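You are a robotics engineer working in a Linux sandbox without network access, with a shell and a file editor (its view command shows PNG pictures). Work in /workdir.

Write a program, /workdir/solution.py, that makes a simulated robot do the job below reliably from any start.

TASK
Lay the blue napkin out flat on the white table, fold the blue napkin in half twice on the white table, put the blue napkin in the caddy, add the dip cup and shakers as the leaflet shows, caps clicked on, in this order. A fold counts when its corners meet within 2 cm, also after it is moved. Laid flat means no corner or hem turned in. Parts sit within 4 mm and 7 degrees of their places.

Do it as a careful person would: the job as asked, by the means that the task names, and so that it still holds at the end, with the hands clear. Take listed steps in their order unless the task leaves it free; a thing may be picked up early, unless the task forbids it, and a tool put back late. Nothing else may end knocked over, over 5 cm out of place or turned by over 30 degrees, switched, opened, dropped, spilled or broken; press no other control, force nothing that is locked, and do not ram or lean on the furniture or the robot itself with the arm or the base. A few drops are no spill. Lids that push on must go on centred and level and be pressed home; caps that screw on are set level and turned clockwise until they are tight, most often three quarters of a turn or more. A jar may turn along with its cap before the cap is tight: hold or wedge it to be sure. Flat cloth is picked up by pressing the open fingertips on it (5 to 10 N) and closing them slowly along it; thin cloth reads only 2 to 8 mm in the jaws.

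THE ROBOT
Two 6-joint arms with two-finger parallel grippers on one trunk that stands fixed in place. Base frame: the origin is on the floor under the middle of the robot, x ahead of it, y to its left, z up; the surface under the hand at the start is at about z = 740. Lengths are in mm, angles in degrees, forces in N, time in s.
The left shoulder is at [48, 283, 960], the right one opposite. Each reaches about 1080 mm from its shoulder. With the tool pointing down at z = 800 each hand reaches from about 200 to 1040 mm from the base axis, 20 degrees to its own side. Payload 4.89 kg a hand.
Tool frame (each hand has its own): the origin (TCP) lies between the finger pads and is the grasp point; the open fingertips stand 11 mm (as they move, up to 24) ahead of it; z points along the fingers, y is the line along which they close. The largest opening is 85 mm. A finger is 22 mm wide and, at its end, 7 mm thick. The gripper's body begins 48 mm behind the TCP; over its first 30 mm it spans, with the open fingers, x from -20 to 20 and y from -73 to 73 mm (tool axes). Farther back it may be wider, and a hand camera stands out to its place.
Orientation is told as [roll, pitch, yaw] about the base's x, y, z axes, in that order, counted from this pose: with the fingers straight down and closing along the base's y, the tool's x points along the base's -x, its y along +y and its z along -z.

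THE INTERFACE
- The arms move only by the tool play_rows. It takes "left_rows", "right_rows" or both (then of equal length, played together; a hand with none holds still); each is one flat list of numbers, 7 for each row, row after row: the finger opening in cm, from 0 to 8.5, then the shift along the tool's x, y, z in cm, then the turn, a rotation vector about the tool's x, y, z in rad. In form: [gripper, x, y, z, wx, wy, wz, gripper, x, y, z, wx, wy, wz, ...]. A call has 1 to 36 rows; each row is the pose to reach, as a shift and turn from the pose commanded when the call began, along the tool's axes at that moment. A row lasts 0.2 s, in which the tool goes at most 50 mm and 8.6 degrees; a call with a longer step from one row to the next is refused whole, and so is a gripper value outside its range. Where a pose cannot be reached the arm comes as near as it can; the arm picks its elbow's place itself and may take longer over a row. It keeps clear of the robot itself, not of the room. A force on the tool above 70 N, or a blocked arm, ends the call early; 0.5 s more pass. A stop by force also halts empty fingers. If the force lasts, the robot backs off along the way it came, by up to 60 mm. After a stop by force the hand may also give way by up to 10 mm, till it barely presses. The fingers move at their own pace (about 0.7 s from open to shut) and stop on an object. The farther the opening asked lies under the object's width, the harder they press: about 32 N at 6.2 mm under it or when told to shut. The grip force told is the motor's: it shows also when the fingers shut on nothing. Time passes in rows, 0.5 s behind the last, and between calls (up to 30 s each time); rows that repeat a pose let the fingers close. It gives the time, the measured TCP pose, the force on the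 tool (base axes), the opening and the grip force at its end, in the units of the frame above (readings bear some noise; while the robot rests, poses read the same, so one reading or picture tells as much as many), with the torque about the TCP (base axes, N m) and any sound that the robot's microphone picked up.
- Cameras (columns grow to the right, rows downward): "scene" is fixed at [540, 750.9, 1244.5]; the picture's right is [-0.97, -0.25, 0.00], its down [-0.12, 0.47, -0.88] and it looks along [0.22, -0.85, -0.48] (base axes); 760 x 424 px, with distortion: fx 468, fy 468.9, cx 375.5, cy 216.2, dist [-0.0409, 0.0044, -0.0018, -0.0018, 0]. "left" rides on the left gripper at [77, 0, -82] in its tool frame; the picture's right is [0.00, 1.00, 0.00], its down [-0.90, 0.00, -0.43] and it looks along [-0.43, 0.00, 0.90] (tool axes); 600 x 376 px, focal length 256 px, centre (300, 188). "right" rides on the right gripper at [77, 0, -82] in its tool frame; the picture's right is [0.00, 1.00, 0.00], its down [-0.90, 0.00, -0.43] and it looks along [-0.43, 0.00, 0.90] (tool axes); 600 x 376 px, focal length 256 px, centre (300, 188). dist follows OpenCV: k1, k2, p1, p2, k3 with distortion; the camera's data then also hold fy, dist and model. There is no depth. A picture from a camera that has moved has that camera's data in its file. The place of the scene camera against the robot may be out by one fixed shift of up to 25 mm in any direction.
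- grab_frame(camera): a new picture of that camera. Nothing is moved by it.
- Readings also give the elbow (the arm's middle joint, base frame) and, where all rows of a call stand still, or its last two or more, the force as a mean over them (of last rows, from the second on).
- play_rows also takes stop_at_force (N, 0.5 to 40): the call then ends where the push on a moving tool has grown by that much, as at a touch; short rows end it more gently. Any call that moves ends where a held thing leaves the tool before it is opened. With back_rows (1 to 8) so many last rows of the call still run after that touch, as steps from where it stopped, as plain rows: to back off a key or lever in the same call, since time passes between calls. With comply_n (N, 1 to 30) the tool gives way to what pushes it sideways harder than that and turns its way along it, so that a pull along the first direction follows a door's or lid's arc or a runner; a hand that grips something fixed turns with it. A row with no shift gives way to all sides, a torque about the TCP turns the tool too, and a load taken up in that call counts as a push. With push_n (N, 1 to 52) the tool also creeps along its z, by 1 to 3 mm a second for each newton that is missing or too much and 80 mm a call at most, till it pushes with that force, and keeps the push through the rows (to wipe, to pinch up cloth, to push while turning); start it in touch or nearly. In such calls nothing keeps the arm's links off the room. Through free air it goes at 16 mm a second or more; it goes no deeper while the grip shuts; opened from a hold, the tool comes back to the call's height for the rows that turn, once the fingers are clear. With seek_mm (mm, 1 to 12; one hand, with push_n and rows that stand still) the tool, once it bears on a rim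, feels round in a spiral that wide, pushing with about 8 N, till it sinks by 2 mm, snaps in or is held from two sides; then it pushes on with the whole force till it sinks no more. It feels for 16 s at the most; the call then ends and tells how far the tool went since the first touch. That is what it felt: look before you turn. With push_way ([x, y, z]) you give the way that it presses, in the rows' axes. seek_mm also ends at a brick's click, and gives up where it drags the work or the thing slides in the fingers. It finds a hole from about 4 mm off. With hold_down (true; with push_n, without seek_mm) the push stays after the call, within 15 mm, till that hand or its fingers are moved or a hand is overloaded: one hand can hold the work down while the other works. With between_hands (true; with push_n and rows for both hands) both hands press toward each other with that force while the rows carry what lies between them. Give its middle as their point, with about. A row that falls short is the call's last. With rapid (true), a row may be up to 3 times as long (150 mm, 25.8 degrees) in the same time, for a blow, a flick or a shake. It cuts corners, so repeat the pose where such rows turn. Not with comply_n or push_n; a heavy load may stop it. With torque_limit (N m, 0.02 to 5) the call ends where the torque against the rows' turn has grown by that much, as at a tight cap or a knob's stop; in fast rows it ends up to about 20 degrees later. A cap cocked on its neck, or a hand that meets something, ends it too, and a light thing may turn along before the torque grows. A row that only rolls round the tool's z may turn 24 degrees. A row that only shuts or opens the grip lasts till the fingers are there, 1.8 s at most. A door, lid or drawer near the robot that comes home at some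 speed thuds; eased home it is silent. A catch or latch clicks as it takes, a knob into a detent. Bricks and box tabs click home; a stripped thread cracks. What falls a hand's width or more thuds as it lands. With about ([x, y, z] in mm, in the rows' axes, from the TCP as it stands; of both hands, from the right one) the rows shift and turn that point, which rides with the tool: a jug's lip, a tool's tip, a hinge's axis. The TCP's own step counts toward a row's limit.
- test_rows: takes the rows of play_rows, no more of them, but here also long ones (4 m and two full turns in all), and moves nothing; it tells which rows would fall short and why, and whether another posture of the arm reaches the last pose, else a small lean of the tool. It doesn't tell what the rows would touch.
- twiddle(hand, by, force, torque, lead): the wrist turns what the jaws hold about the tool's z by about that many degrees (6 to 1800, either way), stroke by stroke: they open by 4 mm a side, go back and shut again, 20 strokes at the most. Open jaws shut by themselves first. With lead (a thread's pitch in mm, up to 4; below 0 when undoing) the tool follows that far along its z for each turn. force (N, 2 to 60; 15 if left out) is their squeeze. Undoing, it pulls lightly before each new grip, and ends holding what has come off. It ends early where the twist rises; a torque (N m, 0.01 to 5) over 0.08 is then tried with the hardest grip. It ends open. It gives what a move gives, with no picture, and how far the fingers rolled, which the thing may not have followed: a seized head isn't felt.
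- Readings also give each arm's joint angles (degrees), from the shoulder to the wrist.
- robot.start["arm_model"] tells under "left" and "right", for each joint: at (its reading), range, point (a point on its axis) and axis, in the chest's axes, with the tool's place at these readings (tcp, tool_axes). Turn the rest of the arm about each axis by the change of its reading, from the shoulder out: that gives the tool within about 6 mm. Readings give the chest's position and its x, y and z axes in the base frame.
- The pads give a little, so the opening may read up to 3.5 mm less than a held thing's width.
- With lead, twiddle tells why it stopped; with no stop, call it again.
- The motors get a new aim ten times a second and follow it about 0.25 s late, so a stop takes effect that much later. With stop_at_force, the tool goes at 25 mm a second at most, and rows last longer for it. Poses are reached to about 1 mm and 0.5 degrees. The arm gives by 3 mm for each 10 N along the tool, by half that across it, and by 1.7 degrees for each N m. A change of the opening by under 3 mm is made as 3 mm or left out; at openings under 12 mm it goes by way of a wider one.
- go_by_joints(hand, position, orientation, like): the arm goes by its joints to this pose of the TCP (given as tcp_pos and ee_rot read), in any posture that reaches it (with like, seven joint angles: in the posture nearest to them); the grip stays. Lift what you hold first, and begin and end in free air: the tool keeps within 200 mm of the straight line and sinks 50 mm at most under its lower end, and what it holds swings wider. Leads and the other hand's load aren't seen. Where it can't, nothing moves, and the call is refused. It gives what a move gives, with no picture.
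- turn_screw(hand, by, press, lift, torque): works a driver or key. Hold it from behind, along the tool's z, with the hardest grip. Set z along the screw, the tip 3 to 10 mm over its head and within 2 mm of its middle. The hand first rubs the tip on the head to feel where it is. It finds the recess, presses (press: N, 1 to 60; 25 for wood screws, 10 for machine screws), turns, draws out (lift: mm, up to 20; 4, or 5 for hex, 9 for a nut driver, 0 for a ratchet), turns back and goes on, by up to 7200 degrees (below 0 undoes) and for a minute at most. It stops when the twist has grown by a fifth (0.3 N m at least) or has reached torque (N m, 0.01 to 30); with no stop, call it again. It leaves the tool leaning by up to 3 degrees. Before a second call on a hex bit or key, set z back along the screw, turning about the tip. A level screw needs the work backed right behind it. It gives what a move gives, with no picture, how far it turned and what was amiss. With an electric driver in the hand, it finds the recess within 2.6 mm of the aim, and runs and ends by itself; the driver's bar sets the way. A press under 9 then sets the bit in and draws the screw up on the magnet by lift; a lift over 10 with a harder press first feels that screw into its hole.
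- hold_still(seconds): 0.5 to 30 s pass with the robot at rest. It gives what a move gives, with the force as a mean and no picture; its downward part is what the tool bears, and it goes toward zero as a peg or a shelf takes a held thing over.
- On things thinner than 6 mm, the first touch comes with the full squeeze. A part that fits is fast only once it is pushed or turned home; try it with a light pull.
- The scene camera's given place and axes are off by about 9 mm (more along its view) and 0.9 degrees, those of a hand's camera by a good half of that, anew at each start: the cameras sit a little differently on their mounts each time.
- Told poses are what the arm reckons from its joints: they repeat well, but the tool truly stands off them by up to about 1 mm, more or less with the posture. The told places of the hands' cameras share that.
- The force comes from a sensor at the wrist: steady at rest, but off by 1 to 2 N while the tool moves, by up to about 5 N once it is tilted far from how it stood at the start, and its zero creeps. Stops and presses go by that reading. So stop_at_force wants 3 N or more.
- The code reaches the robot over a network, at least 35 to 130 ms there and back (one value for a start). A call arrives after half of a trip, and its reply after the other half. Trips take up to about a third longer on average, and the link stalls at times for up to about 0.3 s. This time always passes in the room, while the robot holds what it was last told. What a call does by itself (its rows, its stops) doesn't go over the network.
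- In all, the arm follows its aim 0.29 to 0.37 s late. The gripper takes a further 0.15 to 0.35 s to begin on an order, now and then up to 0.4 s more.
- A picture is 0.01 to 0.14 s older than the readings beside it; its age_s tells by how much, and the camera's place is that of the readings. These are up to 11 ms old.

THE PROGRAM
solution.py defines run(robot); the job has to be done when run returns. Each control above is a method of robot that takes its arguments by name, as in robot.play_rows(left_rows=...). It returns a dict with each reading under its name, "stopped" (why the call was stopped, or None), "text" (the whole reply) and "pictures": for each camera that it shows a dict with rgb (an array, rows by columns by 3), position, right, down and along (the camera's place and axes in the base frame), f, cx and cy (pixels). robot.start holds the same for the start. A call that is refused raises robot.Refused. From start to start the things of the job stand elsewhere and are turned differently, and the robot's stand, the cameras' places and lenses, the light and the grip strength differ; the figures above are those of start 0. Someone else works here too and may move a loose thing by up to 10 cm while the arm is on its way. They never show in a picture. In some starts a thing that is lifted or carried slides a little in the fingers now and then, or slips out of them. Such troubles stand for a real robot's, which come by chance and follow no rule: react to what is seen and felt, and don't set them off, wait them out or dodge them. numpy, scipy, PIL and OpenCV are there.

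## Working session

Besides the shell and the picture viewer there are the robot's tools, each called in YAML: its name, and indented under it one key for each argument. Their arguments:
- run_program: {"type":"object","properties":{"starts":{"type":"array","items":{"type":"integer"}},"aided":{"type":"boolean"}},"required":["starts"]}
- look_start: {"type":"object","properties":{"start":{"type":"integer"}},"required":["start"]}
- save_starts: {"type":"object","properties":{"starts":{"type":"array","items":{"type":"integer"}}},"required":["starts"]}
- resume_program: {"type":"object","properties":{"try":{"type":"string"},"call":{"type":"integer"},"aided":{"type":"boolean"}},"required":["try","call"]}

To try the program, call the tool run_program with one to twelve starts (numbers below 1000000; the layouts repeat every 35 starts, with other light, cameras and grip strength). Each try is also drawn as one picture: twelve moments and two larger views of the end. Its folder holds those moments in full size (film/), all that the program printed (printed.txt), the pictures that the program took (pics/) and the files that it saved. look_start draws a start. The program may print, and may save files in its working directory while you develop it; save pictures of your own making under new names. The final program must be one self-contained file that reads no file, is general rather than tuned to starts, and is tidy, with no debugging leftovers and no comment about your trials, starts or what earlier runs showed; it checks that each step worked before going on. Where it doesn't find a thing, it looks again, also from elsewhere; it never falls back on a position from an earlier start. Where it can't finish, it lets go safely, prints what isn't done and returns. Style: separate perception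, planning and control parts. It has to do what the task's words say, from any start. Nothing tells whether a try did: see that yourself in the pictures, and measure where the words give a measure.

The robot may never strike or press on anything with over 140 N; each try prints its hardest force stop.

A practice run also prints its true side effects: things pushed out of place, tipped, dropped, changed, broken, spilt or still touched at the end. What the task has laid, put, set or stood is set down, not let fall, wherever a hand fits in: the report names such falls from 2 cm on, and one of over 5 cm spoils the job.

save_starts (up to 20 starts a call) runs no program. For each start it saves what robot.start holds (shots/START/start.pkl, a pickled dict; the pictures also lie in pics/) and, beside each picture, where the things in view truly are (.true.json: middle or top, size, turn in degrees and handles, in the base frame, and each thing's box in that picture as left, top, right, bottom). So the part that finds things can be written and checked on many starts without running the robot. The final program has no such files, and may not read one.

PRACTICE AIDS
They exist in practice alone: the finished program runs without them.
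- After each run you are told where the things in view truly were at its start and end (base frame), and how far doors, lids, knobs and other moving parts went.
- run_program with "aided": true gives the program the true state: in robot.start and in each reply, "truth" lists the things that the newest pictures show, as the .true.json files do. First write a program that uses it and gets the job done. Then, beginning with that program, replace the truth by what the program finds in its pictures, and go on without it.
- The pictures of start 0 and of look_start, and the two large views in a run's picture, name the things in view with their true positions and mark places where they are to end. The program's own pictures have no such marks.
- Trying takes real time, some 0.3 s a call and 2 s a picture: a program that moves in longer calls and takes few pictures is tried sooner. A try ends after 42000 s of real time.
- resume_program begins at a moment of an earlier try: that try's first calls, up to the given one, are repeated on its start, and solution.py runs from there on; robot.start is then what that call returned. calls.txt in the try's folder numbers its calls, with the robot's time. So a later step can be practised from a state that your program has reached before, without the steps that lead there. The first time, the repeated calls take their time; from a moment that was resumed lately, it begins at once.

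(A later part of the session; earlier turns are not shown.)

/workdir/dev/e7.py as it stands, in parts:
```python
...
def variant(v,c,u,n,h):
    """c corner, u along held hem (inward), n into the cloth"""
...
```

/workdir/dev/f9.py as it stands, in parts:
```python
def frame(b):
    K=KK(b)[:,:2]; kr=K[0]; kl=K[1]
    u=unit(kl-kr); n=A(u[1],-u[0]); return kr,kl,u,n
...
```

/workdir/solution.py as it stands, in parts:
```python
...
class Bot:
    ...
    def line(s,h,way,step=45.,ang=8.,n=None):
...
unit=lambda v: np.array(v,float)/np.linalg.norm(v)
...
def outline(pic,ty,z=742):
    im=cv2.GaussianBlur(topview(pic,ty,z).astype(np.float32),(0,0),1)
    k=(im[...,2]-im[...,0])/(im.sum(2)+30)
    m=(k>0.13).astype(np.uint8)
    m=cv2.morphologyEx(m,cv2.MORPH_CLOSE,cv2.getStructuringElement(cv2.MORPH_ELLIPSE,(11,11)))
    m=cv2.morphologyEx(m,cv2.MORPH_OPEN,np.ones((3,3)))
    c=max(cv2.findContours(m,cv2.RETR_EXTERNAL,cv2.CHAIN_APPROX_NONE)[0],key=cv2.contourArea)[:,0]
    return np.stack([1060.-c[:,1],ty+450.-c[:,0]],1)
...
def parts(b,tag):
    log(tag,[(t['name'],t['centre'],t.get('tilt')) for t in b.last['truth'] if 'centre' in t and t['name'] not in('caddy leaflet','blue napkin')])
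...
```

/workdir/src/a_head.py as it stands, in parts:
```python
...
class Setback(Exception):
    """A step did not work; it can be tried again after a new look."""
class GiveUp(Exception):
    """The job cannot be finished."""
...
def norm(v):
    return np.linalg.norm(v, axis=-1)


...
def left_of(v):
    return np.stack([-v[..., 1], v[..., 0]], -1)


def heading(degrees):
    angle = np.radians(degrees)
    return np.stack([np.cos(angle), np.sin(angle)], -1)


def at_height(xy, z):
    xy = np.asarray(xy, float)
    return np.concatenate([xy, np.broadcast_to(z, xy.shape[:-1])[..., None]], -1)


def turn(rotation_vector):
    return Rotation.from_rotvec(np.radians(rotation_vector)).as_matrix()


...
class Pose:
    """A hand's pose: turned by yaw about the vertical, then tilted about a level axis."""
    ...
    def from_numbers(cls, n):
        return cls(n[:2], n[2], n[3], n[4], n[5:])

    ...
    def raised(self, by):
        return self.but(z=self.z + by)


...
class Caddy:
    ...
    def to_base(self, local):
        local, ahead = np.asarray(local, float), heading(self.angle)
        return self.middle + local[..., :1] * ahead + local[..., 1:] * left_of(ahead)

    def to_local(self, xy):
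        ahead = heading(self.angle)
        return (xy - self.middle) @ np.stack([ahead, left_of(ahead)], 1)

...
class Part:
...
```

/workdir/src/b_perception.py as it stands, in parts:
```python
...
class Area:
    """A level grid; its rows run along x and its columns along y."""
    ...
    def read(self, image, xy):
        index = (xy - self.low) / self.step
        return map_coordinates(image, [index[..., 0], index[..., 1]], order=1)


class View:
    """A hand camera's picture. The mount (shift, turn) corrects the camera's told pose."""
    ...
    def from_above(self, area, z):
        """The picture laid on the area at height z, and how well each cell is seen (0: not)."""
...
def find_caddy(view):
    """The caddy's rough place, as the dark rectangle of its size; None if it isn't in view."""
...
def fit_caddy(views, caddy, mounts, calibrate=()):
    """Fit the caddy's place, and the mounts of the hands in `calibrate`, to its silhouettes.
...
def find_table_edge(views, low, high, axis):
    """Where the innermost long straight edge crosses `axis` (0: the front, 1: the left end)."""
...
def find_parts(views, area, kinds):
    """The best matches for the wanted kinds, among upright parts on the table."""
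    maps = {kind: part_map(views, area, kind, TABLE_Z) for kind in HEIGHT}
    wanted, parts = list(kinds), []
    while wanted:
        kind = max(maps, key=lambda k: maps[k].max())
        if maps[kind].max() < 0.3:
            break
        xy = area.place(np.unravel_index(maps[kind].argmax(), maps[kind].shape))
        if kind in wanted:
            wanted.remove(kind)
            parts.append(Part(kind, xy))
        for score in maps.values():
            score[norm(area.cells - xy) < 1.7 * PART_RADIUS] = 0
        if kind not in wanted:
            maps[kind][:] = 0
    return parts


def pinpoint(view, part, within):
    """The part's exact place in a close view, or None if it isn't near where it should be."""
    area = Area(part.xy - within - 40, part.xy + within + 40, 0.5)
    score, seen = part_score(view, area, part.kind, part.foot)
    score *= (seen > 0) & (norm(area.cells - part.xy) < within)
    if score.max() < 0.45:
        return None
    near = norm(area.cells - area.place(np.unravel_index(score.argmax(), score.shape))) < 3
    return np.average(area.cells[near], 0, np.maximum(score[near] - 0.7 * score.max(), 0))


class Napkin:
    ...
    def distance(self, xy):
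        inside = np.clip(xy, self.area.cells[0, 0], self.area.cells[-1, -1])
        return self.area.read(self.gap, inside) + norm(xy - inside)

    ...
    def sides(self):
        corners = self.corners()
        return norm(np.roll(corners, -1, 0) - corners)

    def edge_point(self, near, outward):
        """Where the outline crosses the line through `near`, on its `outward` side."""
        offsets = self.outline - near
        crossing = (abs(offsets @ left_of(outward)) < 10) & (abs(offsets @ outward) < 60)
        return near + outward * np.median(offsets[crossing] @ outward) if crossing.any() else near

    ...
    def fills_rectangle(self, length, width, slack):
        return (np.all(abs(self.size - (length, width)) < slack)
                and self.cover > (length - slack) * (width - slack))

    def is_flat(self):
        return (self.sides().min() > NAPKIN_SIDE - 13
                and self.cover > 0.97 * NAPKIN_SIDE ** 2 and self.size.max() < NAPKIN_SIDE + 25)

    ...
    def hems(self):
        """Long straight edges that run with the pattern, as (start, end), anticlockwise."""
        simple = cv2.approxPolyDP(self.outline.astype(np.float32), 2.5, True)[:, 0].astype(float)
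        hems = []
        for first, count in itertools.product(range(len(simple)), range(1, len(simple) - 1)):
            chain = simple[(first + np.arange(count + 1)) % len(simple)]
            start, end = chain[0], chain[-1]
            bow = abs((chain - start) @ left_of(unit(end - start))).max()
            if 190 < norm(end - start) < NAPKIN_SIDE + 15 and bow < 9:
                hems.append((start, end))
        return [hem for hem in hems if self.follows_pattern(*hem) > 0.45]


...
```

```bash
cd /workdir && sed -i 's/if maps\[kind\].max() < 0.3:/if maps[kind].max() < 0.66:/; s/    if score.max() < 0.45:/    if score.max() < 0.82:/; s/if 190 < norm(end - start)/if 215 < norm(end - start)/' src/b_perception.py
cat > src/c_planning.py <<'E'
# --------------------------------------------------------------------------------------
# Planning
# --------------------------------------------------------------------------------------

ARM_BASE = {hand: vec(60, 420 * SIDE[hand], 960) for hand in HANDS}
REST = {hand: Pose(vec(420, 430 * SIDE[hand]), 1020) for hand in HANDS}
CAMERA = vec(77, 0, -82)
FINGERTIP = 22.0
TRAVEL_Z = 890.0

GRIP_HEIGHT = {CUP: 45.0, SALT: 48.0, PEPPER: 48.0, CAP: 24.5}
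AROUND_PART = 58.0
ON_PART = 34.0
SEATING_YAW = 90.0

PINCH_Z = TABLE_Z + 32
PINCH_WIDTH = 40.0
HEM_DEPTH = 13.0
HEM_INSET = 45.0
NAPKIN_MARGIN = 10.0


@dataclass
class Pinch:
    """Press the open fingers on the cloth, move by `slide`, then shut while moving by `shift`."""

    pose: Pose
    slide: np.ndarray = (0.0, 0.0)
    shift: np.ndarray = (0.0, 0.0)


@dataclass
class Table:
    front: float
    left_end: float
    work_y: float

    @property
    def back(self):
        """The far side of the strip in which the napkin is worked."""
        return self.front + NAPKIN_MARGIN + NAPKIN_SIDE

    def spot(self, depth, aside=0.0):
        return vec(self.front + depth, self.work_y + aside)

    def is_in_the_way(self, part):
        return part.xy[1] < self.work_y + 290


def within_reach(hand, pose):
    """Whether the upper arm and forearm together span the way to the wrist."""
    pointing = pose.axes()[:, 2]
    wrist = pose.position() - 242 * pointing - ARM_BASE[hand]
    swing = np.arctan2(wrist[1], wrist[0]) + SIDE[hand] * np.arcsin(127 / max(norm(wrist[:2]), 127))
    outward = heading(np.degrees(swing))
    wrist = wrist - 100 * unit(np.cross(pointing, at_height(left_of(outward), 0.0)))
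    return np.hypot(wrist[:2] @ outward, wrist[2]) < 806


def made_reachable(hand, pose):
    """The pose, leant away from the shoulder and then drawn in, no more than is needed."""
    outward = unit(pose.xy - ARM_BASE[hand][:2])
    for step in range(80):
        candidate = pose.but(tilt=pose.tilt - left_of(outward) * 2 * min(step, 18),
                             xy=pose.xy - outward * 10 * max(step - 18, 0))
        if within_reach(hand, candidate):
            break
    return candidate


def nearer_hand(xy):
    return "left" if xy[1] > 0 else "right"


def viewing_pose(xy, distance, slant, yaw=0.0):
    """A pose whose camera sees this spot of the table clear of the fingers."""
    ahead = heading(yaw)
    pose = Pose(xy, TABLE_Z, yaw, tilt=left_of(ahead) * (15.5 - slant))
    down, forward = heading(slant)
    position = pose.position() - distance * at_height(ahead * forward, -down) - pose.axes() @ CAMERA
    return pose.but(xy=position[:2], z=position[2])


def closing_along(direction, preferred=0.0):
    """The yaw nearest to the preferred one at which the fingers close along this direction."""
    yaw = np.degrees(np.arctan2(direction[1], direction[0])) - 90
    return (yaw - preferred + 90) % 180 - 90 + preferred


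def hand_frame(offsets, yaw):
    """Distances across the fingers and along their closing line."""
    return abs(offsets @ np.stack([heading(yaw), left_of(heading(yaw))], 1))


def finger_room(scene, part, xy, yaw):
    """The gap round the open hand, were it to grip the part at this spot."""
    grip_z = part.foot + GRIP_HEIGHT[part.kind]
    boxes = ((grip_z - FINGERTIP, (11, AROUND_PART / 2 + 10)), (grip_z + 8, (20, 68)))
    gaps = [norm(np.maximum(hand_frame(other.xy - xy, yaw) - half, 0)) - PART_RADIUS
            for other in scene.parts if other is not part
            for bottom, half in boxes if other.top > bottom - 5]
    tips = xy + np.array([a * 11 * heading(yaw) + b * left_of(heading(yaw))
                          for a in (-1, 0, 1) for b in (-37, -25, 25, 37)])
    if part.foot < TRAY_FLOOR:
        gaps.append(scene.caddy.distance(tips).min())
    if scene.napkin:
        gaps.append(scene.napkin.distance(tips).min())
    return min(gaps + [30.0])


def plan_grip_yaw(scene, part):
    """The yaw with most room for the fingers, or None if the part is hemmed in."""
    yaw = max(range(-90, 91, 5), key=lambda a: finger_room(scene, part, part.xy, a) - abs(a) / 30)
    return yaw if finger_room(scene, part, part.xy, yaw) > 2 else None


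def can_pick(hand, xy):
    return within_reach(hand, Pose(xy, TRAVEL_Z))


def plan_free_spot(scene, part, yaw, spots, liked):
    """The spot with most room round it; among roomy ones, the nearest to the liked one."""
    def room(xy):
        gaps = [norm(other.xy - xy) for other in scene.parts if other is not part]
        gaps.append(scene.napkin.distance(xy[None])[0] + 25 if scene.napkin else np.inf)
        return min(gaps + [95, 55 + 4 * finger_room(scene, part, xy, yaw)])

    return max(spots, key=lambda xy: room(xy) - 0.02 * norm(xy - liked))


def plan_parking(scene, part, yaw):
    table = scene.table
    spots = Area((table.front + 45, table.work_y + 325), (table.front + 400, table.left_end - 38), 12)
    reached = [xy for xy in spots.cells.reshape(-1, 2) if can_pick("left", xy)]
    return plan_free_spot(scene, part, yaw, reached, part.xy)


def plan_relay(scene, part, yaw):
    """A spot that both hands reach."""
    table = scene.table
    spots = Area(table.spot(110, -130), table.spot(230, 130), 20).cells.reshape(-1, 2)
    reached = [xy for xy in spots if all(can_pick(hand, xy) for hand in HANDS)]
    return plan_free_spot(scene, part, yaw, reached, table.spot(170, -80))


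def clear_height(scene, part, points, yaw):
    """The lowest height at which the carried part's foot and the hand pass these points."""
    height = np.where(scene.caddy.distance(points) < 45, CADDY_TOP, TABLE_Z)
    if scene.napkin:
        near = scene.napkin.distance(points) < 35
        height = np.maximum(height, np.where(near, TABLE_Z + 58, TABLE_Z))
    for other in scene.parts:
        if other is not part:
            local = hand_frame(points - other.xy, yaw)
            for half, below in (((42, 56), 0), ((48, 88), GRIP_HEIGHT[part.kind] + 8)):
                near = (local < half).all(-1)
                height = np.maximum(height, np.where(near, other.top - below, TABLE_Z))
    return height + 13


def plan_carry(scene, part, hand, goal, yaw):
    """A low way to the goal, round things rather than over them: points and foot heights."""
    def way(via):
        corners = (part.xy, via, goal)
        points = np.vstack([np.linspace(a, b, int(norm(b - a) / 20) + 2)[:-1]
                            for a, b in zip(corners, corners[1:])] + [goal])
        return points, maximum_filter1d(clear_height(scene, part, points, yaw), 3)

    table = scene.table
    low, high = np.minimum(part.xy, goal) - 120, np.maximum(part.xy, goal) + 120
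    low[0], high[0] = table.front + 35, table.back - 50
    high[1] = min(high[1], table.left_end - 35)
    vias = [xy for xy in Area(low, high, 35).cells.reshape(-1, 2) if can_pick(hand, xy)]
    return min(map(way, [(part.xy + goal) / 2] + vias), key=lambda w: (w[1] - TABLE_Z + 10).sum())


def can_pinch(scene, hand, pose):
    """Whether the fingers land on the table there, with the hand clear of everything else."""
    table = scene.table
    ahead, aside = abs(heading(pose.yaw))
    tips, body = 11 * ahead + 27 * aside, 20 * ahead + 73 * aside
    x, y = pose.xy
    before_leaflet = (x + tips < table.back + 12 and x + body < table.back + 42
                      or y > table.work_y + 200)
    return (x - tips > table.front - 6 and before_leaflet
            and within_reach(hand, pose.raised(30))
            and scene.caddy.distance(pose.xy) > 30
            and all(norm(part.xy - pose.xy) > 65 for part in scene.parts))


def tip_pinch(napkin, tip):
    inward = napkin.inward(tip)
    return Pose(tip + 12 * inward, PINCH_Z + 4, closing_along(inward), 36)


def plan_tip_pinch(scene, hand, merit, avoid=()):
    """The pinch at the outline's point of highest merit that the hand can get at, or None."""
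    napkin = scene.napkin
    for tip in napkin.outline[np.argsort(-merit)][::3]:
        if all(norm(tip - spot) > 50 for spot in avoid):
            pose = tip_pinch(napkin, tip)
            if can_pinch(scene, hand, pose):
                return Pinch(pose)
    return None


def side_corner_merit(napkin, held):
    """For a napkin dragged out from one point: how far each outline point stands out sideways."""
    reach = norm(napkin.outline - held)
    trailing = napkin.outline[reach.argmax()]
    sideways = abs((napkin.outline - trailing) @ left_of(unit(held - trailing)))
    return sideways - 5 * np.maximum(240 - reach, 0)


def plan_hem_pinches(scene):
    """Two-handed pinches on the napkin's straight hems; long ones facing the robot come first."""
    napkin, plans = scene.napkin, []
    for start, end in napkin.hems():
        length, along = norm(end - start), unit(end - start)
        inward = left_of(along)
        inset = np.clip((length - 175) / 2 - PINCH_WIDTH / 2, 0, HEM_INSET)
        ends = [(start + inset * along, along), (end - inset * along, -along)]
        for order in (ends, ends[::-1]):
            across = unit(order[0][0] - order[1][0])
            yaw = np.degrees(np.arctan2(-across[0], across[1]))
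            pinches = {hand: Pinch(Pose(napkin.edge_point(xy, -inward) + HEM_DEPTH * inward,
                                        PINCH_Z, yaw, PINCH_WIDTH),
                                   shift=way * (PINCH_WIDTH / 2 - 2))
                       for hand, (xy, way) in zip(HANDS, order)}
            if abs(yaw) < 105 and all(can_pinch(scene, h, p.pose) for h, p in pinches.items()):
                plans.append((length + 45 * inward[0], pinches))
    return [pinches for _, pinches in sorted(plans, key=lambda plan: -plan[0])]


def plan_first_fold(scene):
    """Pinches on the middles of the near and far hems, and the side to which the fold is laid."""
    napkin = scene.napkin
    near_right, far_right, far_left, near_left = napkin.corners()
    far_hand = nearer_hand(vec(0, scene.table.work_y))
    pinches = {}
    for hand, right, left, sign in ((OTHER[far_hand], near_right, near_left, -1),
                                    (far_hand, far_right, far_left, 1)):
        outward = sign * napkin.ahead
        xy = napkin.edge_point((right + left) / 2, outward) - HEM_DEPTH * outward
        pinches[hand] = Pinch(Pose(xy, PINCH_Z, closing_along(napkin.left), PINCH_WIDTH))
    return pinches, -SIDE[far_hand]


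def plan_second_fold(napkin, crease_side):
    """Pinches on the middles of the crease and of the open side, whose two layers are shoved up."""
    pinches = {}
    for hand in HANDS:
        outward = SIDE[hand] * napkin.left
        edge = napkin.edge_point(napkin.middle + outward * napkin.size[1] / 2, outward)
        pose = Pose(edge, PINCH_Z, closing_along(napkin.ahead, -90 * SIDE[hand]), PINCH_WIDTH)
        if SIDE[hand] == crease_side:
            pinches[hand] = Pinch(pose.but(xy=edge - 10 * outward))
        else:
            pinches[hand] = Pinch(pose.but(xy=edge + 4 * outward), slide=-14 * outward)
    return pinches


def plan_scoop(napkin, floor):
    """A pinch across the far edge that takes all layers: the outer finger sweeps them inward."""
    edge = napkin.edge_point(napkin.middle + napkin.ahead * napkin.size[0] / 2, napkin.ahead)
    pose = Pose(edge - 2 * napkin.ahead, PINCH_Z + floor - TABLE_Z,
                closing_along(napkin.ahead, 90), 32, 3 * napkin.left)
    return Pinch(pose, shift=-14 * napkin.ahead)


E
cat > src/d_control.py <<'E'
# --------------------------------------------------------------------------------------
# Control
# --------------------------------------------------------------------------------------

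class Arms:
    """Moves the hands through poses given in the base frame."""

    def __init__(self, robot):
        self.robot = robot
        self.readings = dict(robot.start)
        self.opening = {hand: OPEN for hand in HANDS}

    def pose(self, hand):
        position = vec(*self.readings[hand + "_tcp_pos"])
        rotation = Rotation.from_euler("xyz", self.readings[hand + "_ee_rot"], degrees=True)
        up = rotation.apply([0, 0, 1])
        tilt = unit(left_of(up[:2])) * np.degrees(np.arctan2(norm(up[:2]), up[2]))
        ahead = turn([*-tilt, 0]) @ rotation.apply([1, 0, 0])
        yaw = np.degrees(np.arctan2(ahead[1], ahead[0]))
        return Pose(position[:2], position[2], yaw, self.opening[hand], tilt)

    def width(self, hand):
        return self.readings[hand + "_grip_width"]

    @staticmethod
    def rows(start, poses):
        axes, numbers = start.axes(), []
        for pose in poses:
            numbers += [np.clip(pose.opening, 0, OPEN) / 10,
                        *(pose.position() - start.position()) @ axes / 10,
                        *Rotation.from_matrix(axes.T @ pose.axes()).as_rotvec()]
        return [float(number) for number in numbers]

    def can_reach(self, poses):
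        rows = {hand + "_rows": self.rows(self.pose(hand), [pose]) for hand, pose in poses.items()}
        try:
            return "every row is in reach" in self.robot.test_rows(**rows)["text"]
        except self.robot.Refused:
            return False

    def play(self, tracks, **options):
        """Play one pose per row and hand. Returns the last reply."""
        starts = {hand: self.pose(hand) for hand in tracks}
        for first in range(0, len(next(iter(tracks.values()))), 36):
            chunks = {hand: track[first:first + 36] for hand, track in tracks.items()}
            rows = {hand + "_rows": self.rows(starts[hand], chunks[hand]) for hand in tracks}
            try:
                reply = self.robot.play_rows(**rows, **options)
            except self.robot.Refused as refusal:
                raise Setback(f"a move was refused ({refusal})")
            self.readings.update(reply)
            starts = {hand: chunk[-1] for hand, chunk in chunks.items()}
            self.opening.update({hand: pose.opening for hand, pose in starts.items()})
            if reply["stopped"]:
                break
        return reply

    def move(self, ways, step=45.0, **options):
        """Go through waypoints, the hands in step. Returns whether a touch ended the move."""
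        tracks = {hand: [] for hand in ways}
        before = np.array([self.pose(hand).numbers() for hand in ways])
        for poses in zip(*ways.values()):
            after = np.array([made_reachable(h, p).numbers() for h, p in zip(ways, poses)])
            change = after - before
            turning = abs(change[:, 3]) + norm(change[:, 5:])
            count = int(max((norm(change[:, :3]) / step).max(), (turning / 8).max())) + 1
            for numbers in np.linspace(before, after, count + 1)[1:]:
                for track, row in zip(tracks.values(), numbers):
                    track.append(Pose.from_numbers(row))
            before = after
        stopped = self.play(tracks, **options)["stopped"]
        if stopped and "as much as was asked" in stopped:
            return True
        if stopped:
            raise Setback(stopped)
        if any(norm(self.pose(h).position() - t[-1].position()) > 25 for h, t in tracks.items()):
            raise Setback("a hand fell short of its way")
        return False

    def go(self, hand, *way, **options):
        return self.move({hand: way}, **options)

    def go_exactly(self, hand, pose):
        for _ in range(3):
            if norm(self.pose(hand).position() - pose.position()) > 0.5:
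                self.go(hand, pose)

    def travel(self, goals):
        """Go to the goals above everything that stands on the table."""
        ways = {}
        for hand, goal in goals.items():
            here = self.pose(hand)
            ways[hand] = [pose.but(z=max(pose.z, TRAVEL_Z)) for pose in (here, goal)] + [goal]
        self.move(ways)

    def rest(self, *hands):
        goals = {h: REST[h] for h in hands or HANDS
                 if norm(self.pose(h).position() - REST[h].position()) > 20}
        if goals:
            self.travel(goals)

    def set_opening(self, hands, opening):
        self.play({hand: [self.pose(hand).but(opening=opening)] * 3 for hand in hands})

    def push(self, hand, force, **options):
        """Press along the fingers on the spot. Returns the reply's text."""
        return self.play({hand: [self.pose(hand)] * 6}, push_n=force, **options)["text"]


class Scene:
    """What is known of the table and the things on it, and the looks that keep it current."""

    def __init__(self, arms):
        self.arms = arms
        self.mounts = {hand: np.zeros(6) for hand in HANDS}
        self.caddy = self.table = self.napkin = None
        self.parts = []
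        self.seated = []

    def look(self, hand, pose=None):
        if pose:
            self.arms.travel({hand: pose})
        picture = self.arms.robot.grab_frame(camera=hand)["pictures"][hand]
        return View(hand, picture, self.mounts[hand])

    def search_caddy(self):
        self.arms.rest("left")
        for y in (-340, -220, -460, -80):
            view = self.look("right", viewing_pose(vec(690, y), 420, 5))
            caddy = find_caddy(view)
            fit = caddy and fit_caddy([view], caddy, self.mounts, ["right"])
            if fit:
                return fit[0], view
        raise GiveUp("the caddy was not found")

    def calibrate(self):
        """Find the caddy and the table's front, and each camera's true place on its hand."""
        for _ in range(3):
            caddy, first = self.search_caddy()
            middle = caddy.middle
            near = [first] + [self.look("right", viewing_pose(middle, *how))
                              for how in ((330, 8, 70), (290, 35, 0), (330, 8, -70), (360, 0, -125))]
            self.arms.rest("right")
            far = [self.look("left", Pose(middle + (dx, dy), z, yaw)) for dx, dy, z, yaw in
                   ((-220, 170, 980, -35), (-90, 220, 1000, -115), (-90, 190, 900, -70))]
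            fit = fit_caddy(near + far, caddy, self.mounts, HANDS)
            if fit:
                self.caddy, self.mounts = fit
                near_side = self.caddy.middle[0] - CADDY_HALF[0]
                front = find_table_edge(near, (near_side - 200, middle[1] - 250),
                                        (near_side - 22, middle[1] + 250), 0)
                if front:
                    self.table = Table(front, None, self.caddy.middle[1] + CADDY_HALF[1] + 250)
                    return
        raise GiveUp("the caddy and the table's edge could not be measured")

    def see_caddy(self):
        """Measure the caddy's place anew from close by. Returns the view."""
        for _ in range(3):
            view = self.look("right", viewing_pose(self.caddy.to_base((50, 0)), 270, 12))
            fit = fit_caddy([view], self.caddy, self.mounts)
            if fit and norm(fit[0].middle - self.caddy.middle) < 25:
                self.caddy = fit[0]
                return view
            self.caddy = self.search_caddy()[0]
        raise Setback("the caddy could not be measured")

    def napkin_area(self, y):
        return Area((self.table.front - 8, y - 420), (self.table.front + 540, y + 420))

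    def see_napkin(self, z=TABLE_Z + 2):
        """Look at the napkin where it was last known, then along the whole table."""
        table = self.table
        places = [self.napkin.middle[1]] if self.napkin else []
        places += [table.work_y, table.work_y + 300, self.caddy.middle[1]]
        while places:
            y = places.pop(0)
            hand = nearer_hand(vec(0, y))
            self.arms.rest(OTHER[hand])
            views = [self.look(hand, viewing_pose(vec(table.front + depth, y), 340, slant))
                     for depth, slant in ((110, 5), (290, 15))]
            self.napkin = find_napkin(views, self.napkin_area(y), z)
            if self.napkin and abs(self.napkin.middle[1] - y) > 130 and len(places) < 6:
                places = [self.napkin.middle[1]] + [y] * (len(places) + 1)
            elif self.napkin:
                self.arms.rest(hand)
                return self.napkin
        raise GiveUp("the napkin was not found on the table")

    def scan(self, hand, ys, nudge):
        self.arms.rest(OTHER[hand])
        depths = (130, 240, 350)
        return [self.look(hand, Pose(vec(self.table.front + depth, y) + nudge, 915))
                for k, y in enumerate(ys) for depth in (depths[::-1] if k % 2 else depths)]

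    def see_parts(self, everywhere=True):
        """Find the parts that aren't seated yet. Returns whether all of them were found."""
        table = self.table
        wanted = list(KINDS)
        for part in self.seated:
            wanted.remove(part.kind)
        sweeps = [("left", (150, 430), (0, 0)), ("left", (290, -10), (-45, 0))]
        if everywhere:
            sweeps += [("right", (-170, -480), (-45, 0)), ("left", (520, 220), (40, 0))]
        views = []
        for hand, asides, nudge in sweeps:
            views += self.scan(hand, table.work_y + vec(*asides), vec(*nudge))
            if table.left_end is None:
                table.left_end = find_table_edge(views, table.spot(20, 400), table.spot(450, 800), 1)
            ys = [view.position[1] for view in views]
            top = min(max(ys) + 250, table.left_end or np.inf)
            area = Area((table.front, min(ys) - 220), (table.front + 520, top))
            found = find_parts(views, area, wanted)
            if len(found) == len(wanted) and table.left_end:
                break
        if table.left_end is None:
            raise GiveUp("the table's left end was not found")
        self.parts = self.seated + found
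        if not self.seated:
            self.napkin = find_napkin(views, area) or self.napkin
        return len(found) == len(wanted)


class PartHandling:
    """Picks up, carries, sets down and seats the cup, the shakers and the caps."""

    def __init__(self, arms, scene):
        self.arms, self.scene = arms, scene

    def holding_pose(self, part, xy, foot, yaw, opening=ON_PART):
        return Pose(xy, foot + GRIP_HEIGHT[part.kind], yaw, opening)

    def pick(self, hand, part, yaw):
        arms = self.arms
        arms.rest(OTHER[hand])
        for back in (0, 25):
            above = Pose(part.xy - back * heading(yaw), max(part.top + 62, 860), yaw)
            xy = pinpoint(self.scene.look(hand, above), part, 14)
            if xy is not None:
                break
        else:
            raise Setback(f"the {part.kind} is no longer where it was seen")
        part.xy = xy
        grip = self.holding_pose(part, xy, part.foot, yaw, AROUND_PART)
        arms.go(hand, grip.but(z=max(part.top, TABLE_Z + 70) + FINGERTIP + 10))
        if arms.go(hand, grip, stop_at_force=8):
            raise Setback(f"the fingers met something beside the {part.kind}")
        arms.go_exactly(hand, grip)
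        arms.set_opening([hand], ON_PART)
        self.check_hold(hand, part)

    def check_hold(self, hand, part):
        if not 36 < self.arms.width(hand) < 42.5:
            raise Setback(f"the {part.kind} is not in the fingers")

    def carry(self, hand, part, goal, yaw, foot):
        points, heights = plan_carry(self.scene, part, hand, goal, yaw)
        heights = np.append(heights[:-3], np.maximum(heights[-3:], foot))
        way = [self.holding_pose(part, xy, z, yaw) for xy, z in zip(points, heights)]
        above = self.holding_pose(part, goal, foot, yaw)
        self.arms.go(hand, *way, above, step=30)
        self.check_hold(hand, part)
        return above

    def let_go(self, hand):
        self.arms.set_opening([hand], AROUND_PART - 4)
        here = self.arms.pose(hand)
        self.arms.go(hand, here.but(z=max(here.z + 30, TRAVEL_Z)))

    def shift(self, hand, part, plan_spot):
        """Stand the part elsewhere on the table."""
        yaw = plan_grip_yaw(self.scene, part)
        if yaw is None:
            raise Setback(f"there is no room to grip the {part.kind}")
        goal = plan_spot(self.scene, part, yaw)
        self.pick(hand, part, yaw)
        self.set_down(hand, part, goal, yaw)

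    def set_down(self, hand, part, goal, yaw):
        above = self.carry(hand, part, goal, yaw, TABLE_Z + 13)
        self.arms.go(hand, above.raised(-15), stop_at_force=4)
        self.let_go(hand)
        part.xy, part.foot = goal, TABLE_Z

    def fetch(self, part):
        """Get the part into the right hand, by way of the table's middle where needed."""
        roomy = finger_room(self.scene, part, part.xy, SEATING_YAW) > 8
        if not (roomy and can_pick("right", part.xy)):
            self.shift("left" if can_pick("left", part.xy) else "right", part, plan_relay)
        self.pick("right", part, SEATING_YAW)

    def insert(self, part, xy, rim, seat):
        """Lower the held part past the rim on to its seat, feeling for the way in if it catches."""
        arms = self.arms
        above = self.carry("right", part, xy, SEATING_YAW, rim + 9)
        arms.go_exactly("right", above)

        def gap():
            return arms.pose("right").z - GRIP_HEIGHT[part.kind] - seat

        touched = arms.go("right", above.raised(seat - rim - 14), stop_at_force=4)
        heard = arms.readings["text"]
        if touched and gap() > 3.5:
            heard += arms.push("right", 10, seek_mm=5)
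        if not -4 < gap() < 0.6 * (rim - seat):
            arms.go("right", arms.pose("right").but(z=above.z))
            part.xy = xy
            self.set_down("right", part, plan_relay(self.scene, part, SEATING_YAW), SEATING_YAW)
            raise Setback(f"the {part.kind} did not go in")
        self.let_go("right")
        return heard

    def see_at(self, kind, xy, foot):
        """The exact place of such a part, if it sits at this spot and height."""
        for back in (0, 30):
            above = Pose(xy - back * heading(SEATING_YAW), foot + HEIGHT[kind] + 70, SEATING_YAW)
            seen = pinpoint(self.scene.look("right", above), Part(kind, xy, foot), 8)
            if seen is not None and norm(seen - xy) < 4:
                return seen
        return None

    def press_cap(self, xy):
        """Press the cap home with the shut fingertips. Returns whether it was heard to snap."""
        above = Pose(xy, CAP_FOOT + HEIGHT[CAP] + FINGERTIP + 14, SEATING_YAW, 0)
        self.arms.go("right", *[above.raised(20)] * 4, above)
        self.arms.go("right", above.raised(-20), stop_at_force=5)
        heard = self.arms.readings["text"] + self.arms.push("right", 52)
        self.arms.go("right", self.arms.pose("right").raised(40))
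        return "heard" in heard

    def recover(self):
        """After a setback: set down what a hand still holds, and lift the hands clear."""
        for hand in HANDS:
            here = self.arms.pose(hand)
            if here.opening <= ON_PART < self.arms.width(hand) - 2:
                self.arms.go(hand, here.but(z=TABLE_Z + FINGERTIP), stop_at_force=4)
            if here.z < TRAVEL_Z - 5:
                self.let_go(hand)


class ClothHandling:
    """Pinches, spreads, folds and carries the napkin."""

    def __init__(self, arms, scene):
        self.arms, self.scene = arms, scene
        self.pinched_in_vain = []

    def holds(self, hand):
        return self.arms.opening[hand] == 0 and self.arms.width(hand) > 0.4

    def pinch(self, pinches, force=7):
        arms = self.arms
        arms.travel({hand: pinch.pose.raised(60) for hand, pinch in pinches.items()})
        arms.move({hand: [pinch.pose.raised(10), pinch.pose] for hand, pinch in pinches.items()})
        sliding = any(norm(vec(*pinch.slide)) for pinch in pinches.values())
        stages = [(0, 0)] * 4 + [(s, 0) for s in (0.25, 0.5, 0.75, 1, 1, 1) if sliding]
        stages += [(1, shut) for shut in np.minimum(np.arange(1, 9) / 6, 1)]
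        tracks = {}
        for hand, pinch in pinches.items():
            here = arms.pose(hand)
            # Rows that stand quite still would each wait for the fingers, so they waver a little.
            tracks[hand] = [here.but(xy=here.xy + slid * vec(*pinch.slide) + shut * vec(*pinch.shift)
                                     + 0.02 * (row % 2), opening=pinch.pose.opening * (1 - shut))
                            for row, (slid, shut) in enumerate(stages)]
        arms.play(tracks, push_n=force)
        missed = [hand for hand in pinches if not self.holds(hand)]
        if missed:
            self.pinched_in_vain += [pinches[hand].pose.xy for hand in missed]
            raise Setback(f"the {missed[0]} hand pinched no cloth")
        arms.move({hand: [arms.pose(hand).raised(12)] for hand in pinches})

    def let_go(self, hands):
        self.arms.set_opening(hands, PINCH_WIDTH)
        self.arms.move({hand: [self.arms.pose(hand).raised(90)] for hand in hands})

    def follow(self, hand, way, yaw=0.0, **options):
        """Carry the cloth through (xy, z) points."""
        self.arms.go(hand, *[Pose(xy, z, yaw, 0) for xy, z in way], **options)

    def sweep(self, way, span, yaws, **options):
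        """Carry the cloth through (middle, z) points with the hands `span` apart."""
        self.arms.move({hand: [Pose(xy + SIDE[hand] * span / 2, z, yaws[hand], 0) for xy, z in way]
                        for hand in HANDS}, **options)

    def lift_and_square(self, height, turn_with_cloth=True):
        """Lift with both hands and bring them side by side. Returns their distance and yaws."""
        here = {hand: self.arms.pose(hand) for hand in HANDS}
        middle, span = (here["left"].xy + here["right"].xy) / 2, here["left"].xy - here["right"].xy
        askew = np.degrees(np.arctan2(-span[0], span[1]))
        yaws = {hand: here[hand].yaw - askew if turn_with_cloth else 0.0 for hand in HANDS}
        goal = self.scene.table.spot(60)
        ways = {hand: [here[hand].raised(120)] for hand in HANDS}
        for share, hand in itertools.product((0.25, 0.5, 0.75, 1), HANDS):
            xy = (middle + share * (goal - middle)
                  + SIDE[hand] * norm(span) / 2 * heading(90 + askew * (1 - share)))
            z = here[hand].z + 120 + np.sqrt(share) * (height - here[hand].z - 120)
            ways[hand].append(Pose(xy, z, here[hand].yaw + share * (yaws[hand] - here[hand].yaw), 0))
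        self.arms.move(ways)
        return norm(span), yaws

    def draw_on_to_table(self, span, yaws, depth):
        """Let the cloth hang in front of the table, then draw it flat over the table's edge."""
        table = self.scene.table
        way = [(-64, 1070), (-64, 900), (-4, 810), (96, 790), (depth - 15, 775), (depth, 769)]
        self.sweep([(table.spot(x), z) for x, z in way], vec(0, span), yaws, step=38)
        self.let_go(HANDS)

    def lay_by_hem(self, pinches):
        self.pinch(pinches)
        span, yaws = self.lift_and_square(1105)
        self.draw_on_to_table(span - 2, yaws, NAPKIN_MARGIN + NAPKIN_SIDE - HEM_DEPTH)

    def pinch_nearest_tip(self, hand):
        napkin = self.scene.napkin
        merit = -napkin.outline @ vec(1, 0.7 if hand == "left" else -0.7)
        pinch = plan_tip_pinch(self.scene, hand, merit, self.pinched_in_vain[-2:])
        if pinch is None:
            return False
        self.pinch({hand: pinch})
        return True

    def heap_in_middle(self, hand):
        """Lift the held cloth off whatever it lies on and lower it in the middle of the table."""
        table, here = self.scene.table, self.arms.pose(hand)
        middle = table.spot(170, -60)
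        self.follow(hand, [(here.xy, max(here.z, 950)), ((here.xy + middle) / 2, 1180),
                           (middle, 1180), (middle, 950), (middle + (0, 60), 790)])
        self.let_go([hand])
        self.scene.napkin = None

    def bring_to_middle(self):
        hand = nearer_hand(self.scene.napkin.middle - (0, self.scene.table.work_y - 100))
        for hand in (hand, OTHER[hand]):
            if self.pinch_nearest_tip(hand):
                return self.heap_in_middle(hand)
        raise GiveUp("the napkin lies out of the hands' reach")

    def shake_out(self):
        """Let the napkin hang from one tip, drag it out, take a side corner too, and lay it."""
        arms, scene, table = self.arms, self.scene, self.scene.table
        if not self.pinch_nearest_tip("left"):
            return self.bring_to_middle()
        self.follow("left", [(scene.napkin.middle, 950), (table.spot(216, 100), 1205),
                             (table.spot(156, -200), 1205), (table.spot(156), 990),
                             (table.spot(156, 160), 820), (table.spot(156, 240), 785)])
        views = [scene.look("right", viewing_pose(table.spot(depth, -70), 330, slant))
                 for depth, slant in ((110, 5), (250, 12))]
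        scene.napkin = find_napkin(views, scene.napkin_area(table.work_y))
        pinch = scene.napkin and plan_tip_pinch(
            scene, "right", side_corner_merit(scene.napkin, arms.pose("left").xy))
        if not pinch or not self.holds("left"):
            raise Setback("no second corner could be taken")
        self.pinch({"right": pinch})
        _, yaws = self.lift_and_square(1090, turn_with_cloth=False)
        self.sweep([(table.spot(60), 1090)], vec(0, 450), yaws, stop_at_force=3)
        span = norm(arms.pose("left").xy - arms.pose("right").xy) - 4
        self.draw_on_to_table(span, yaws, NAPKIN_SIDE - 15)

    def fold_first(self):
        """Lift the napkin by its middle line and lay it over sideways. Returns the crease's side."""
        table = self.scene.table
        pinches, side = plan_first_fold(self.scene)
        self.pinch(pinches)
        here = {hand: self.arms.pose(hand) for hand in HANDS}
        self.arms.move({hand: [here[hand].but(z=945)] for hand in HANDS}, step=30)
        span = here["left"].xy - here["right"].xy
        depth = NAPKIN_MARGIN + NAPKIN_SIDE / 2
        way = [(-140, 945), (-105, 900), (-20, 810), (30, 785), (60, 772)]
        self.sweep([(table.spot(depth, side * y), z) for y, z in way],
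                   vec(np.sign(span[0]) * norm(span), 0), dict.fromkeys(HANDS, 0.0), step=30)
        self.let_go(HANDS)
        return side

    def fold_second(self, crease_side):
        table = self.scene.table
        self.pinch(plan_second_fold(self.scene.napkin, crease_side))
        here = {hand: self.arms.pose(hand) for hand in HANDS}
        self.arms.move({hand: [here[hand].but(z=945)] for hand in HANDS}, step=35)
        way = [(-34, 945), (-44, 850), (-4, 810), (76, 795), (196, 780), (236, 772)]
        self.sweep([(table.spot(x, -20), z) for x, z in way],
                   vec(0, norm(here["left"].xy - here["right"].xy) + 2),
                   {hand: -90.0 * SIDE[hand] for hand in HANDS}, step=35)
        self.let_go(HANDS)

    def lay_in_tray(self, floor):
        """Take the folded napkin by its last crease and draw it over the caddy's near wall."""
        caddy = self.scene.caddy
        self.pinch({"right": plan_scoop(self.scene.napkin, floor)}, force=8)
        here = self.arms.pose("right")
        lift = [(here.xy - (back, 0), here.z + up) for back, up in ((0, 40), (60, 120), (140, 180))]
        lay = [(caddy.to_base((x, 0)), z) for x, z in
               ((-189, 950), (-199, 860), (-149, 815), (-69, 800), (1, 785), (42, 775))]
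        self.follow("right", lift + lay, 90 + caddy.angle, step=30)
        self.let_go(["right"])

    def recover(self):
        """After a setback: put down the cloth that is still held, and lift the hands clear."""
        arms = self.arms
        aloft = [hand for hand in HANDS if self.holds(hand) and arms.pose(hand).z > PINCH_Z + 25]
        for hand in HANDS:
            if hand not in aloft[:1] and arms.pose(hand).opening < OPEN:
                self.let_go([hand])
                arms.rest(hand)
        if aloft:
            self.heap_in_middle(aloft[0])
        arms.rest()


E
cat > src/e_job.py <<'E'
# --------------------------------------------------------------------------------------
# The job
# --------------------------------------------------------------------------------------

class Job:
    def __init__(self, robot):
        self.arms = Arms(robot)
        self.scene = Scene(self.arms)
        self.cloth = ClothHandling(self.arms, self.scene)
        self.parts = PartHandling(self.arms, self.scene)
        self.to_do = ["the napkin folded in the caddy"] + [f"the {kind} seated" for kind in WELLS]
        self.to_do += [f"the cap on the {kind}" for kind in (SALT, PEPPER)]

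    def persist(self, step, handling, tries):
        """Repeat a step until it reports success, putting things down after each setback."""
        for _ in range(tries):
            try:
                if step():
                    return
            except Setback as setback:
                print(f"trying again: {setback}")
                self.make_safe(handling)
        raise GiveUp(f"{tries} tries were not enough for {self.to_do[0]}")

    @staticmethod
    def make_safe(handling):
        for _ in range(3):
            try:
                return handling.recover()
            except Setback as setback:
                print(f"while letting go: {setback}")

    def clear_work_area(self):
        """Stand aside the parts that the napkin would sweep. True once a look finds none."""
        scene = self.scene
        all_found = scene.see_parts(everywhere=False)
        moved = False
        while True:
            in_the_way = [part for part in scene.parts if scene.table.is_in_the_way(part)]
            free = [part for part in in_the_way if plan_grip_yaw(scene, part) is not None]
            if not free:
                break
            part = max(free, key=lambda p: p.xy[1])
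            if not can_pick("left", part.xy):
                self.parts.shift("right", part, plan_relay)
            self.parts.shift("left", part, plan_parking)
            moved = True
        covering = scene.napkin and scene.napkin.middle[1] > scene.table.work_y + 100
        if covering and (in_the_way or not all_found) and not moved:
            self.persist(self.uncover_parts, self.cloth, 4)
            return False
        return not moved

    def uncover_parts(self):
        self.scene.see_napkin()
        self.cloth.bring_to_middle()
        return True

    def lay_flat(self):
        """One round of spreading. True if the napkin lies flat and ready for folding."""
        scene = self.scene
        napkin = scene.see_napkin()
        if napkin.is_flat() and napkin.ahead[0] > 0.95:
            pinches, _ = plan_first_fold(scene)
            if all(can_pinch(scene, hand, pinch.pose) for hand, pinch in pinches.items()):
                return True
        for pinches in plan_hem_pinches(scene)[:6]:
            if self.arms.can_reach({hand: pinch.pose for hand, pinch in pinches.items()}):
                self.cloth.lay_by_hem(pinches)
                return False
        self.cloth.shake_out()
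        return False

    def fold_and_stow(self):
        scene, cloth, half = self.scene, self.cloth, NAPKIN_SIDE / 2
        self.persist(self.lay_flat, cloth, 12)
        crease_side = cloth.fold_first()
        if not scene.see_napkin().fills_rectangle(NAPKIN_SIDE, half, 14):
            raise Setback("the first fold's corners do not meet")
        cloth.fold_second(crease_side)
        if not scene.see_napkin(TABLE_Z + 6).fills_rectangle(half, half, 16):
            raise Setback("the second fold's corners do not meet")
        self.arms.rest("left")
        scene.see_caddy()
        cloth.lay_in_tray(TABLE_Z)
        scene.napkin = None
        napkin = find_napkin([scene.look("right", viewing_pose(scene.caddy.to_base(TRAY_MIDDLE), 330, 5))],
                             scene.napkin_area(scene.caddy.middle[1]), TRAY_FLOOR + 6)
        if not napkin or abs(scene.caddy.to_local(napkin.outline) - TRAY_MIDDLE).max() > TRAY_HALF + 2:
            raise Setback("the napkin is not inside the tray")
        if not napkin.fills_rectangle(half, half, 18):
            raise Setback("the folds have come apart")
        return True

    def loose_part(self, kind):
        """A part of this kind that stands on the table with room to grip it."""
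        scene = self.scene
        for look_again in (False, True):
            if look_again:
                scene.see_parts()
            loose = [part for part in scene.parts if part.kind == kind and part not in scene.seated]
            if loose:
                part = min(loose, key=lambda p: (plan_grip_yaw(scene, p) is None, p.xy[1]))
                return part
        raise Setback(f"the {kind} was not found")

    def place(self, kind, goal, rim, seat):
        scene = self.scene
        part = self.loose_part(kind)
        try:
            self.parts.fetch(part)
            heard = self.parts.insert(part, goal, rim, seat)
            part.xy, part.foot = self.parts.see_at(kind, goal, seat), seat
            if part.xy is None:
                raise Setback(f"the {kind} is not seen in its place")
        except Setback:
            scene.parts.remove(part)
            scene.parts = [p for p in scene.parts if p.kind != kind or p in scene.seated]
            raise
        scene.seated.append(part)
        return heard

    def seat(self, kind):
        self.scene.see_caddy()
        self.place(kind, self.scene.caddy.to_base(WELLS[kind]), CADDY_TOP, WELL_FLOOR)
        return True

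    def cap(self, kind):
        self.scene.see_caddy()
        well = self.scene.caddy.to_base(WELLS[kind])
        neck = self.parts.see_at(kind, well, WELL_FLOOR)
        if neck is not None:
            if "snap" in self.place(CAP, neck, WELL_FLOOR + HEIGHT[kind], CAP_FOOT):
                return True
        cap = self.parts.see_at(CAP, well, CAP_FOOT)
        if cap is None:
            raise Setback(f"neither the {kind}'s neck nor a cap on it is seen")
        return self.parts.press_cap(cap)

    def finish(self, step, handling, tries):
        self.persist(step, handling, tries)
        print("done:", self.to_do.pop(0))

    def carry_out(self):
        self.arms.rest()
        self.scene.calibrate()
        self.persist(self.clear_work_area, self.parts, 8)
        self.finish(self.fold_and_stow, self.cloth, 5)
        self.scene.see_parts()
        for kind in WELLS:
            self.finish(lambda: self.seat(kind), self.parts, 5)
        for kind in (SALT, PEPPER):
            self.finish(lambda: self.cap(kind), self.parts, 5)
        self.arms.rest()


def run(robot):
    job = Job(robot)
    try:
        job.carry_out()
    except (GiveUp, Setback) as reason:
        job.make_safe(job.parts)
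        job.make_safe(job.cloth)
        print(f"stopped: {reason}. Not done: {', '.join(job.to_do) or 'withdrawing the hands'}")
E
cat > dev/wrap.py <<'E'


# ---- dev logging
import time as _t, traceback as _tb, builtins as _b, os as _os
_T0=_t.time(); _S={'clock':0,'n':0,'truth':{}, 'pic':0}
_f=open('log.txt','a')
np.set_printoptions(precision=1,suppress=True,linewidth=250)
def log(*a):
    _b.print('[%d c%d %ds]'%(_S['clock'],_S['n'],_t.time()-_T0),*a,file=_f); _f.flush()
def print(*a):
    _b.print(*a); log('>>',*a)
def _nt():
    t=_S['truth'].get('blue napkin')
    if not t: return ''
    K=np.array(t[0]['own_corners']); D=norm(K[:,None]-K[None])
    return 'TRUE open %.2f top %d K %s near %s max %.0f'%(t[0]['lies_open'],t[0]['top_z'],K.astype(int).tolist(),np.sort(D,1)[:,1].round().astype(int).tolist(),D.max())
class _R:
    def __init__(s,r): s.r=r; s.start=r.start; s.Refused=r.Refused
    def __getattr__(s,k):
        f=getattr(s.r,k)
        def g(**kw):
            rep=f(**kw); _S['n']+=1; _S['clock']=rep.get('clock',_S['clock']) or _S['clock']
            T={}
            for t in rep.get('truth') or []:
                if 'centre' in t: T.setdefault(t['name'],[]).append(t)
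            _S['truth'].update(T)
            if k=='grab_frame': _S['pic']+=1
            for l in rep['text'].split('\n'):
                if not l.startswith(('left_','right_','chest','clock','left joints','right joints','truth','every row')) and k!='grab_frame' and 'as much as was asked' not in l and l.strip(): log('   note:',k,l[:200])
            return rep
        return g
def _trace(cls,name,after=None):
    f=getattr(cls,name)
    def g(self,*a,**k):
        r=f(self,*a,**k)
        log(name,*(after(self,r,*a,**k) if after else ()))
        return r
    setattr(cls,name,g)
def _err(kind,xy):
    T=_S['truth'].get(kind)
    if not T or xy is None: return ''
    t=min(T,key=lambda t:norm(np.array(t['centre'][:2])-xy)); return 'err%s z%d tilt%s'%(xy-t['centre'][:2],t['centre'][2],t['tilt'])
_fn=find_napkin
def find_napkin(views,area,*a):
    n=_fn(views,area,*a)
    if n is not None:
        log('napkin',n.middle,'size',n.size,'ang %.0f'%np.degrees(np.arcsin(n.ahead[1])),'sides',n.sides(),'cover %.3f'%(n.cover/333**2),_nt())
        P,W=map(np.array,zip(*(v.from_above(area,*(a or (742,))) for v in views)))
        im=np.take_along_axis(P,W.argmax(0)[None,:,:,None],0)[0].clip(0,255).astype(np.uint8)[:,:,::-1].copy()
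        for p in (n.outline[::6]-area.low).astype(int): im[p[0],p[1]]=(0,255,255)
        c=int(np.clip(n.middle[1]-area.low[1]-260,0,im.shape[1]-520))
        cv2.imwrite('nap_%03d.jpg'%_S['n'],im[:440,c:c+520][::-1,::-1])
    return n
_pp=pinpoint
def pinpoint(view,part,within):
    r=_pp(view,part,within); log('pinpoint',part.kind,r,_err(part.kind,r)); return r
_trace(Scene,'calibrate',lambda s,r:(s.caddy,s.table,s.mounts))
_trace(Scene,'see_caddy',lambda s,r:(s.caddy.middle,round(s.caddy.angle,2)))
_trace(Scene,'see_parts',lambda s,r,**k:(r,s.table.left_end,[(p.kind[:3],*p.xy.astype(int).tolist()) for p in s.parts]))
_trace(ClothHandling,'pinch',lambda s,r,p,**k:[(h,s.arms.pose(h).xy,round(q.pose.yaw),s.arms.width(h)) for h,q in p.items()])
for _n in('lay_by_hem','shake_out','fold_first','fold_second','lay_in_tray','heap_in_middle','recover'): _trace(ClothHandling,_n)
_trace(PartHandling,'set_down',lambda s,r,h,p,g,y:(h,p.kind,g,y,_err(p.kind,g)))
_trace(PartHandling,'insert',lambda s,r,p,xy,*a:(p.kind,_err(p.kind,xy)))
_trace(PartHandling,'press_cap',lambda s,r,xy:(r,_err(CAP,xy)))
_run=run
def run(robot):
    _S['key']=int(round(robot.start['left_tcp_pos'][0]*10))
    if 'variant' in globals(): variant(_S['key'])
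    try: (globals().get('custom') or _run)(_R(robot))
    except Exception:
        log(_tb.format_exc()); _b.print('EXC')
    log('END',_nt())
E
cat > dev/build.sh <<'E'
#!/bin/bash
# usage: build.sh [final | extra dev files]
cd /workdir
if [ "$1" == final ]; then cat src/[a-e]_*.py > solution.py; else cat src/[a-e]_*.py dev/wrap.py "$@" > solution.py; fi
python3 -c "import ast;ast.parse(open('solution.py').read())"; wc -l solution.py
E
chmod +x dev/build.sh; dev/build.sh; python3 -m pyflakes solution.py 2>&1 | head; cat > dev/fake.py <<'E'
# offline smoke test of the planners on saved pictures
import pickle,glob,time
exec(''.join(open(f).read() for f in sorted(glob.glob('/workdir/src/[a-e]_*.py'))))
np.set_printoptions(precision=0,suppress=True,linewidth=220)
class S: pass
for f in sorted(glob.glob('runs/009*/e_tri.pkl')+glob.glob('runs/010*/e_tri.pkl')+glob.glob('runs/010*/j_flat.pkl')):
    p=pickle.load(open(f,'rb')); ty=[t for t in p['truth'] if t['name']=='white table'][0]['top'][1]
    s=S(); s.table=Table(504,ty+620,ty+48); s.caddy=Caddy(vec(689,ty-310),0); s.parts=[]
    t=time.time(); s.napkin=n=find_napkin([View('left',p,np.zeros(6))],Area((496,ty-370),(1040,ty+470)))
    P=plan_hem_pinches(s)
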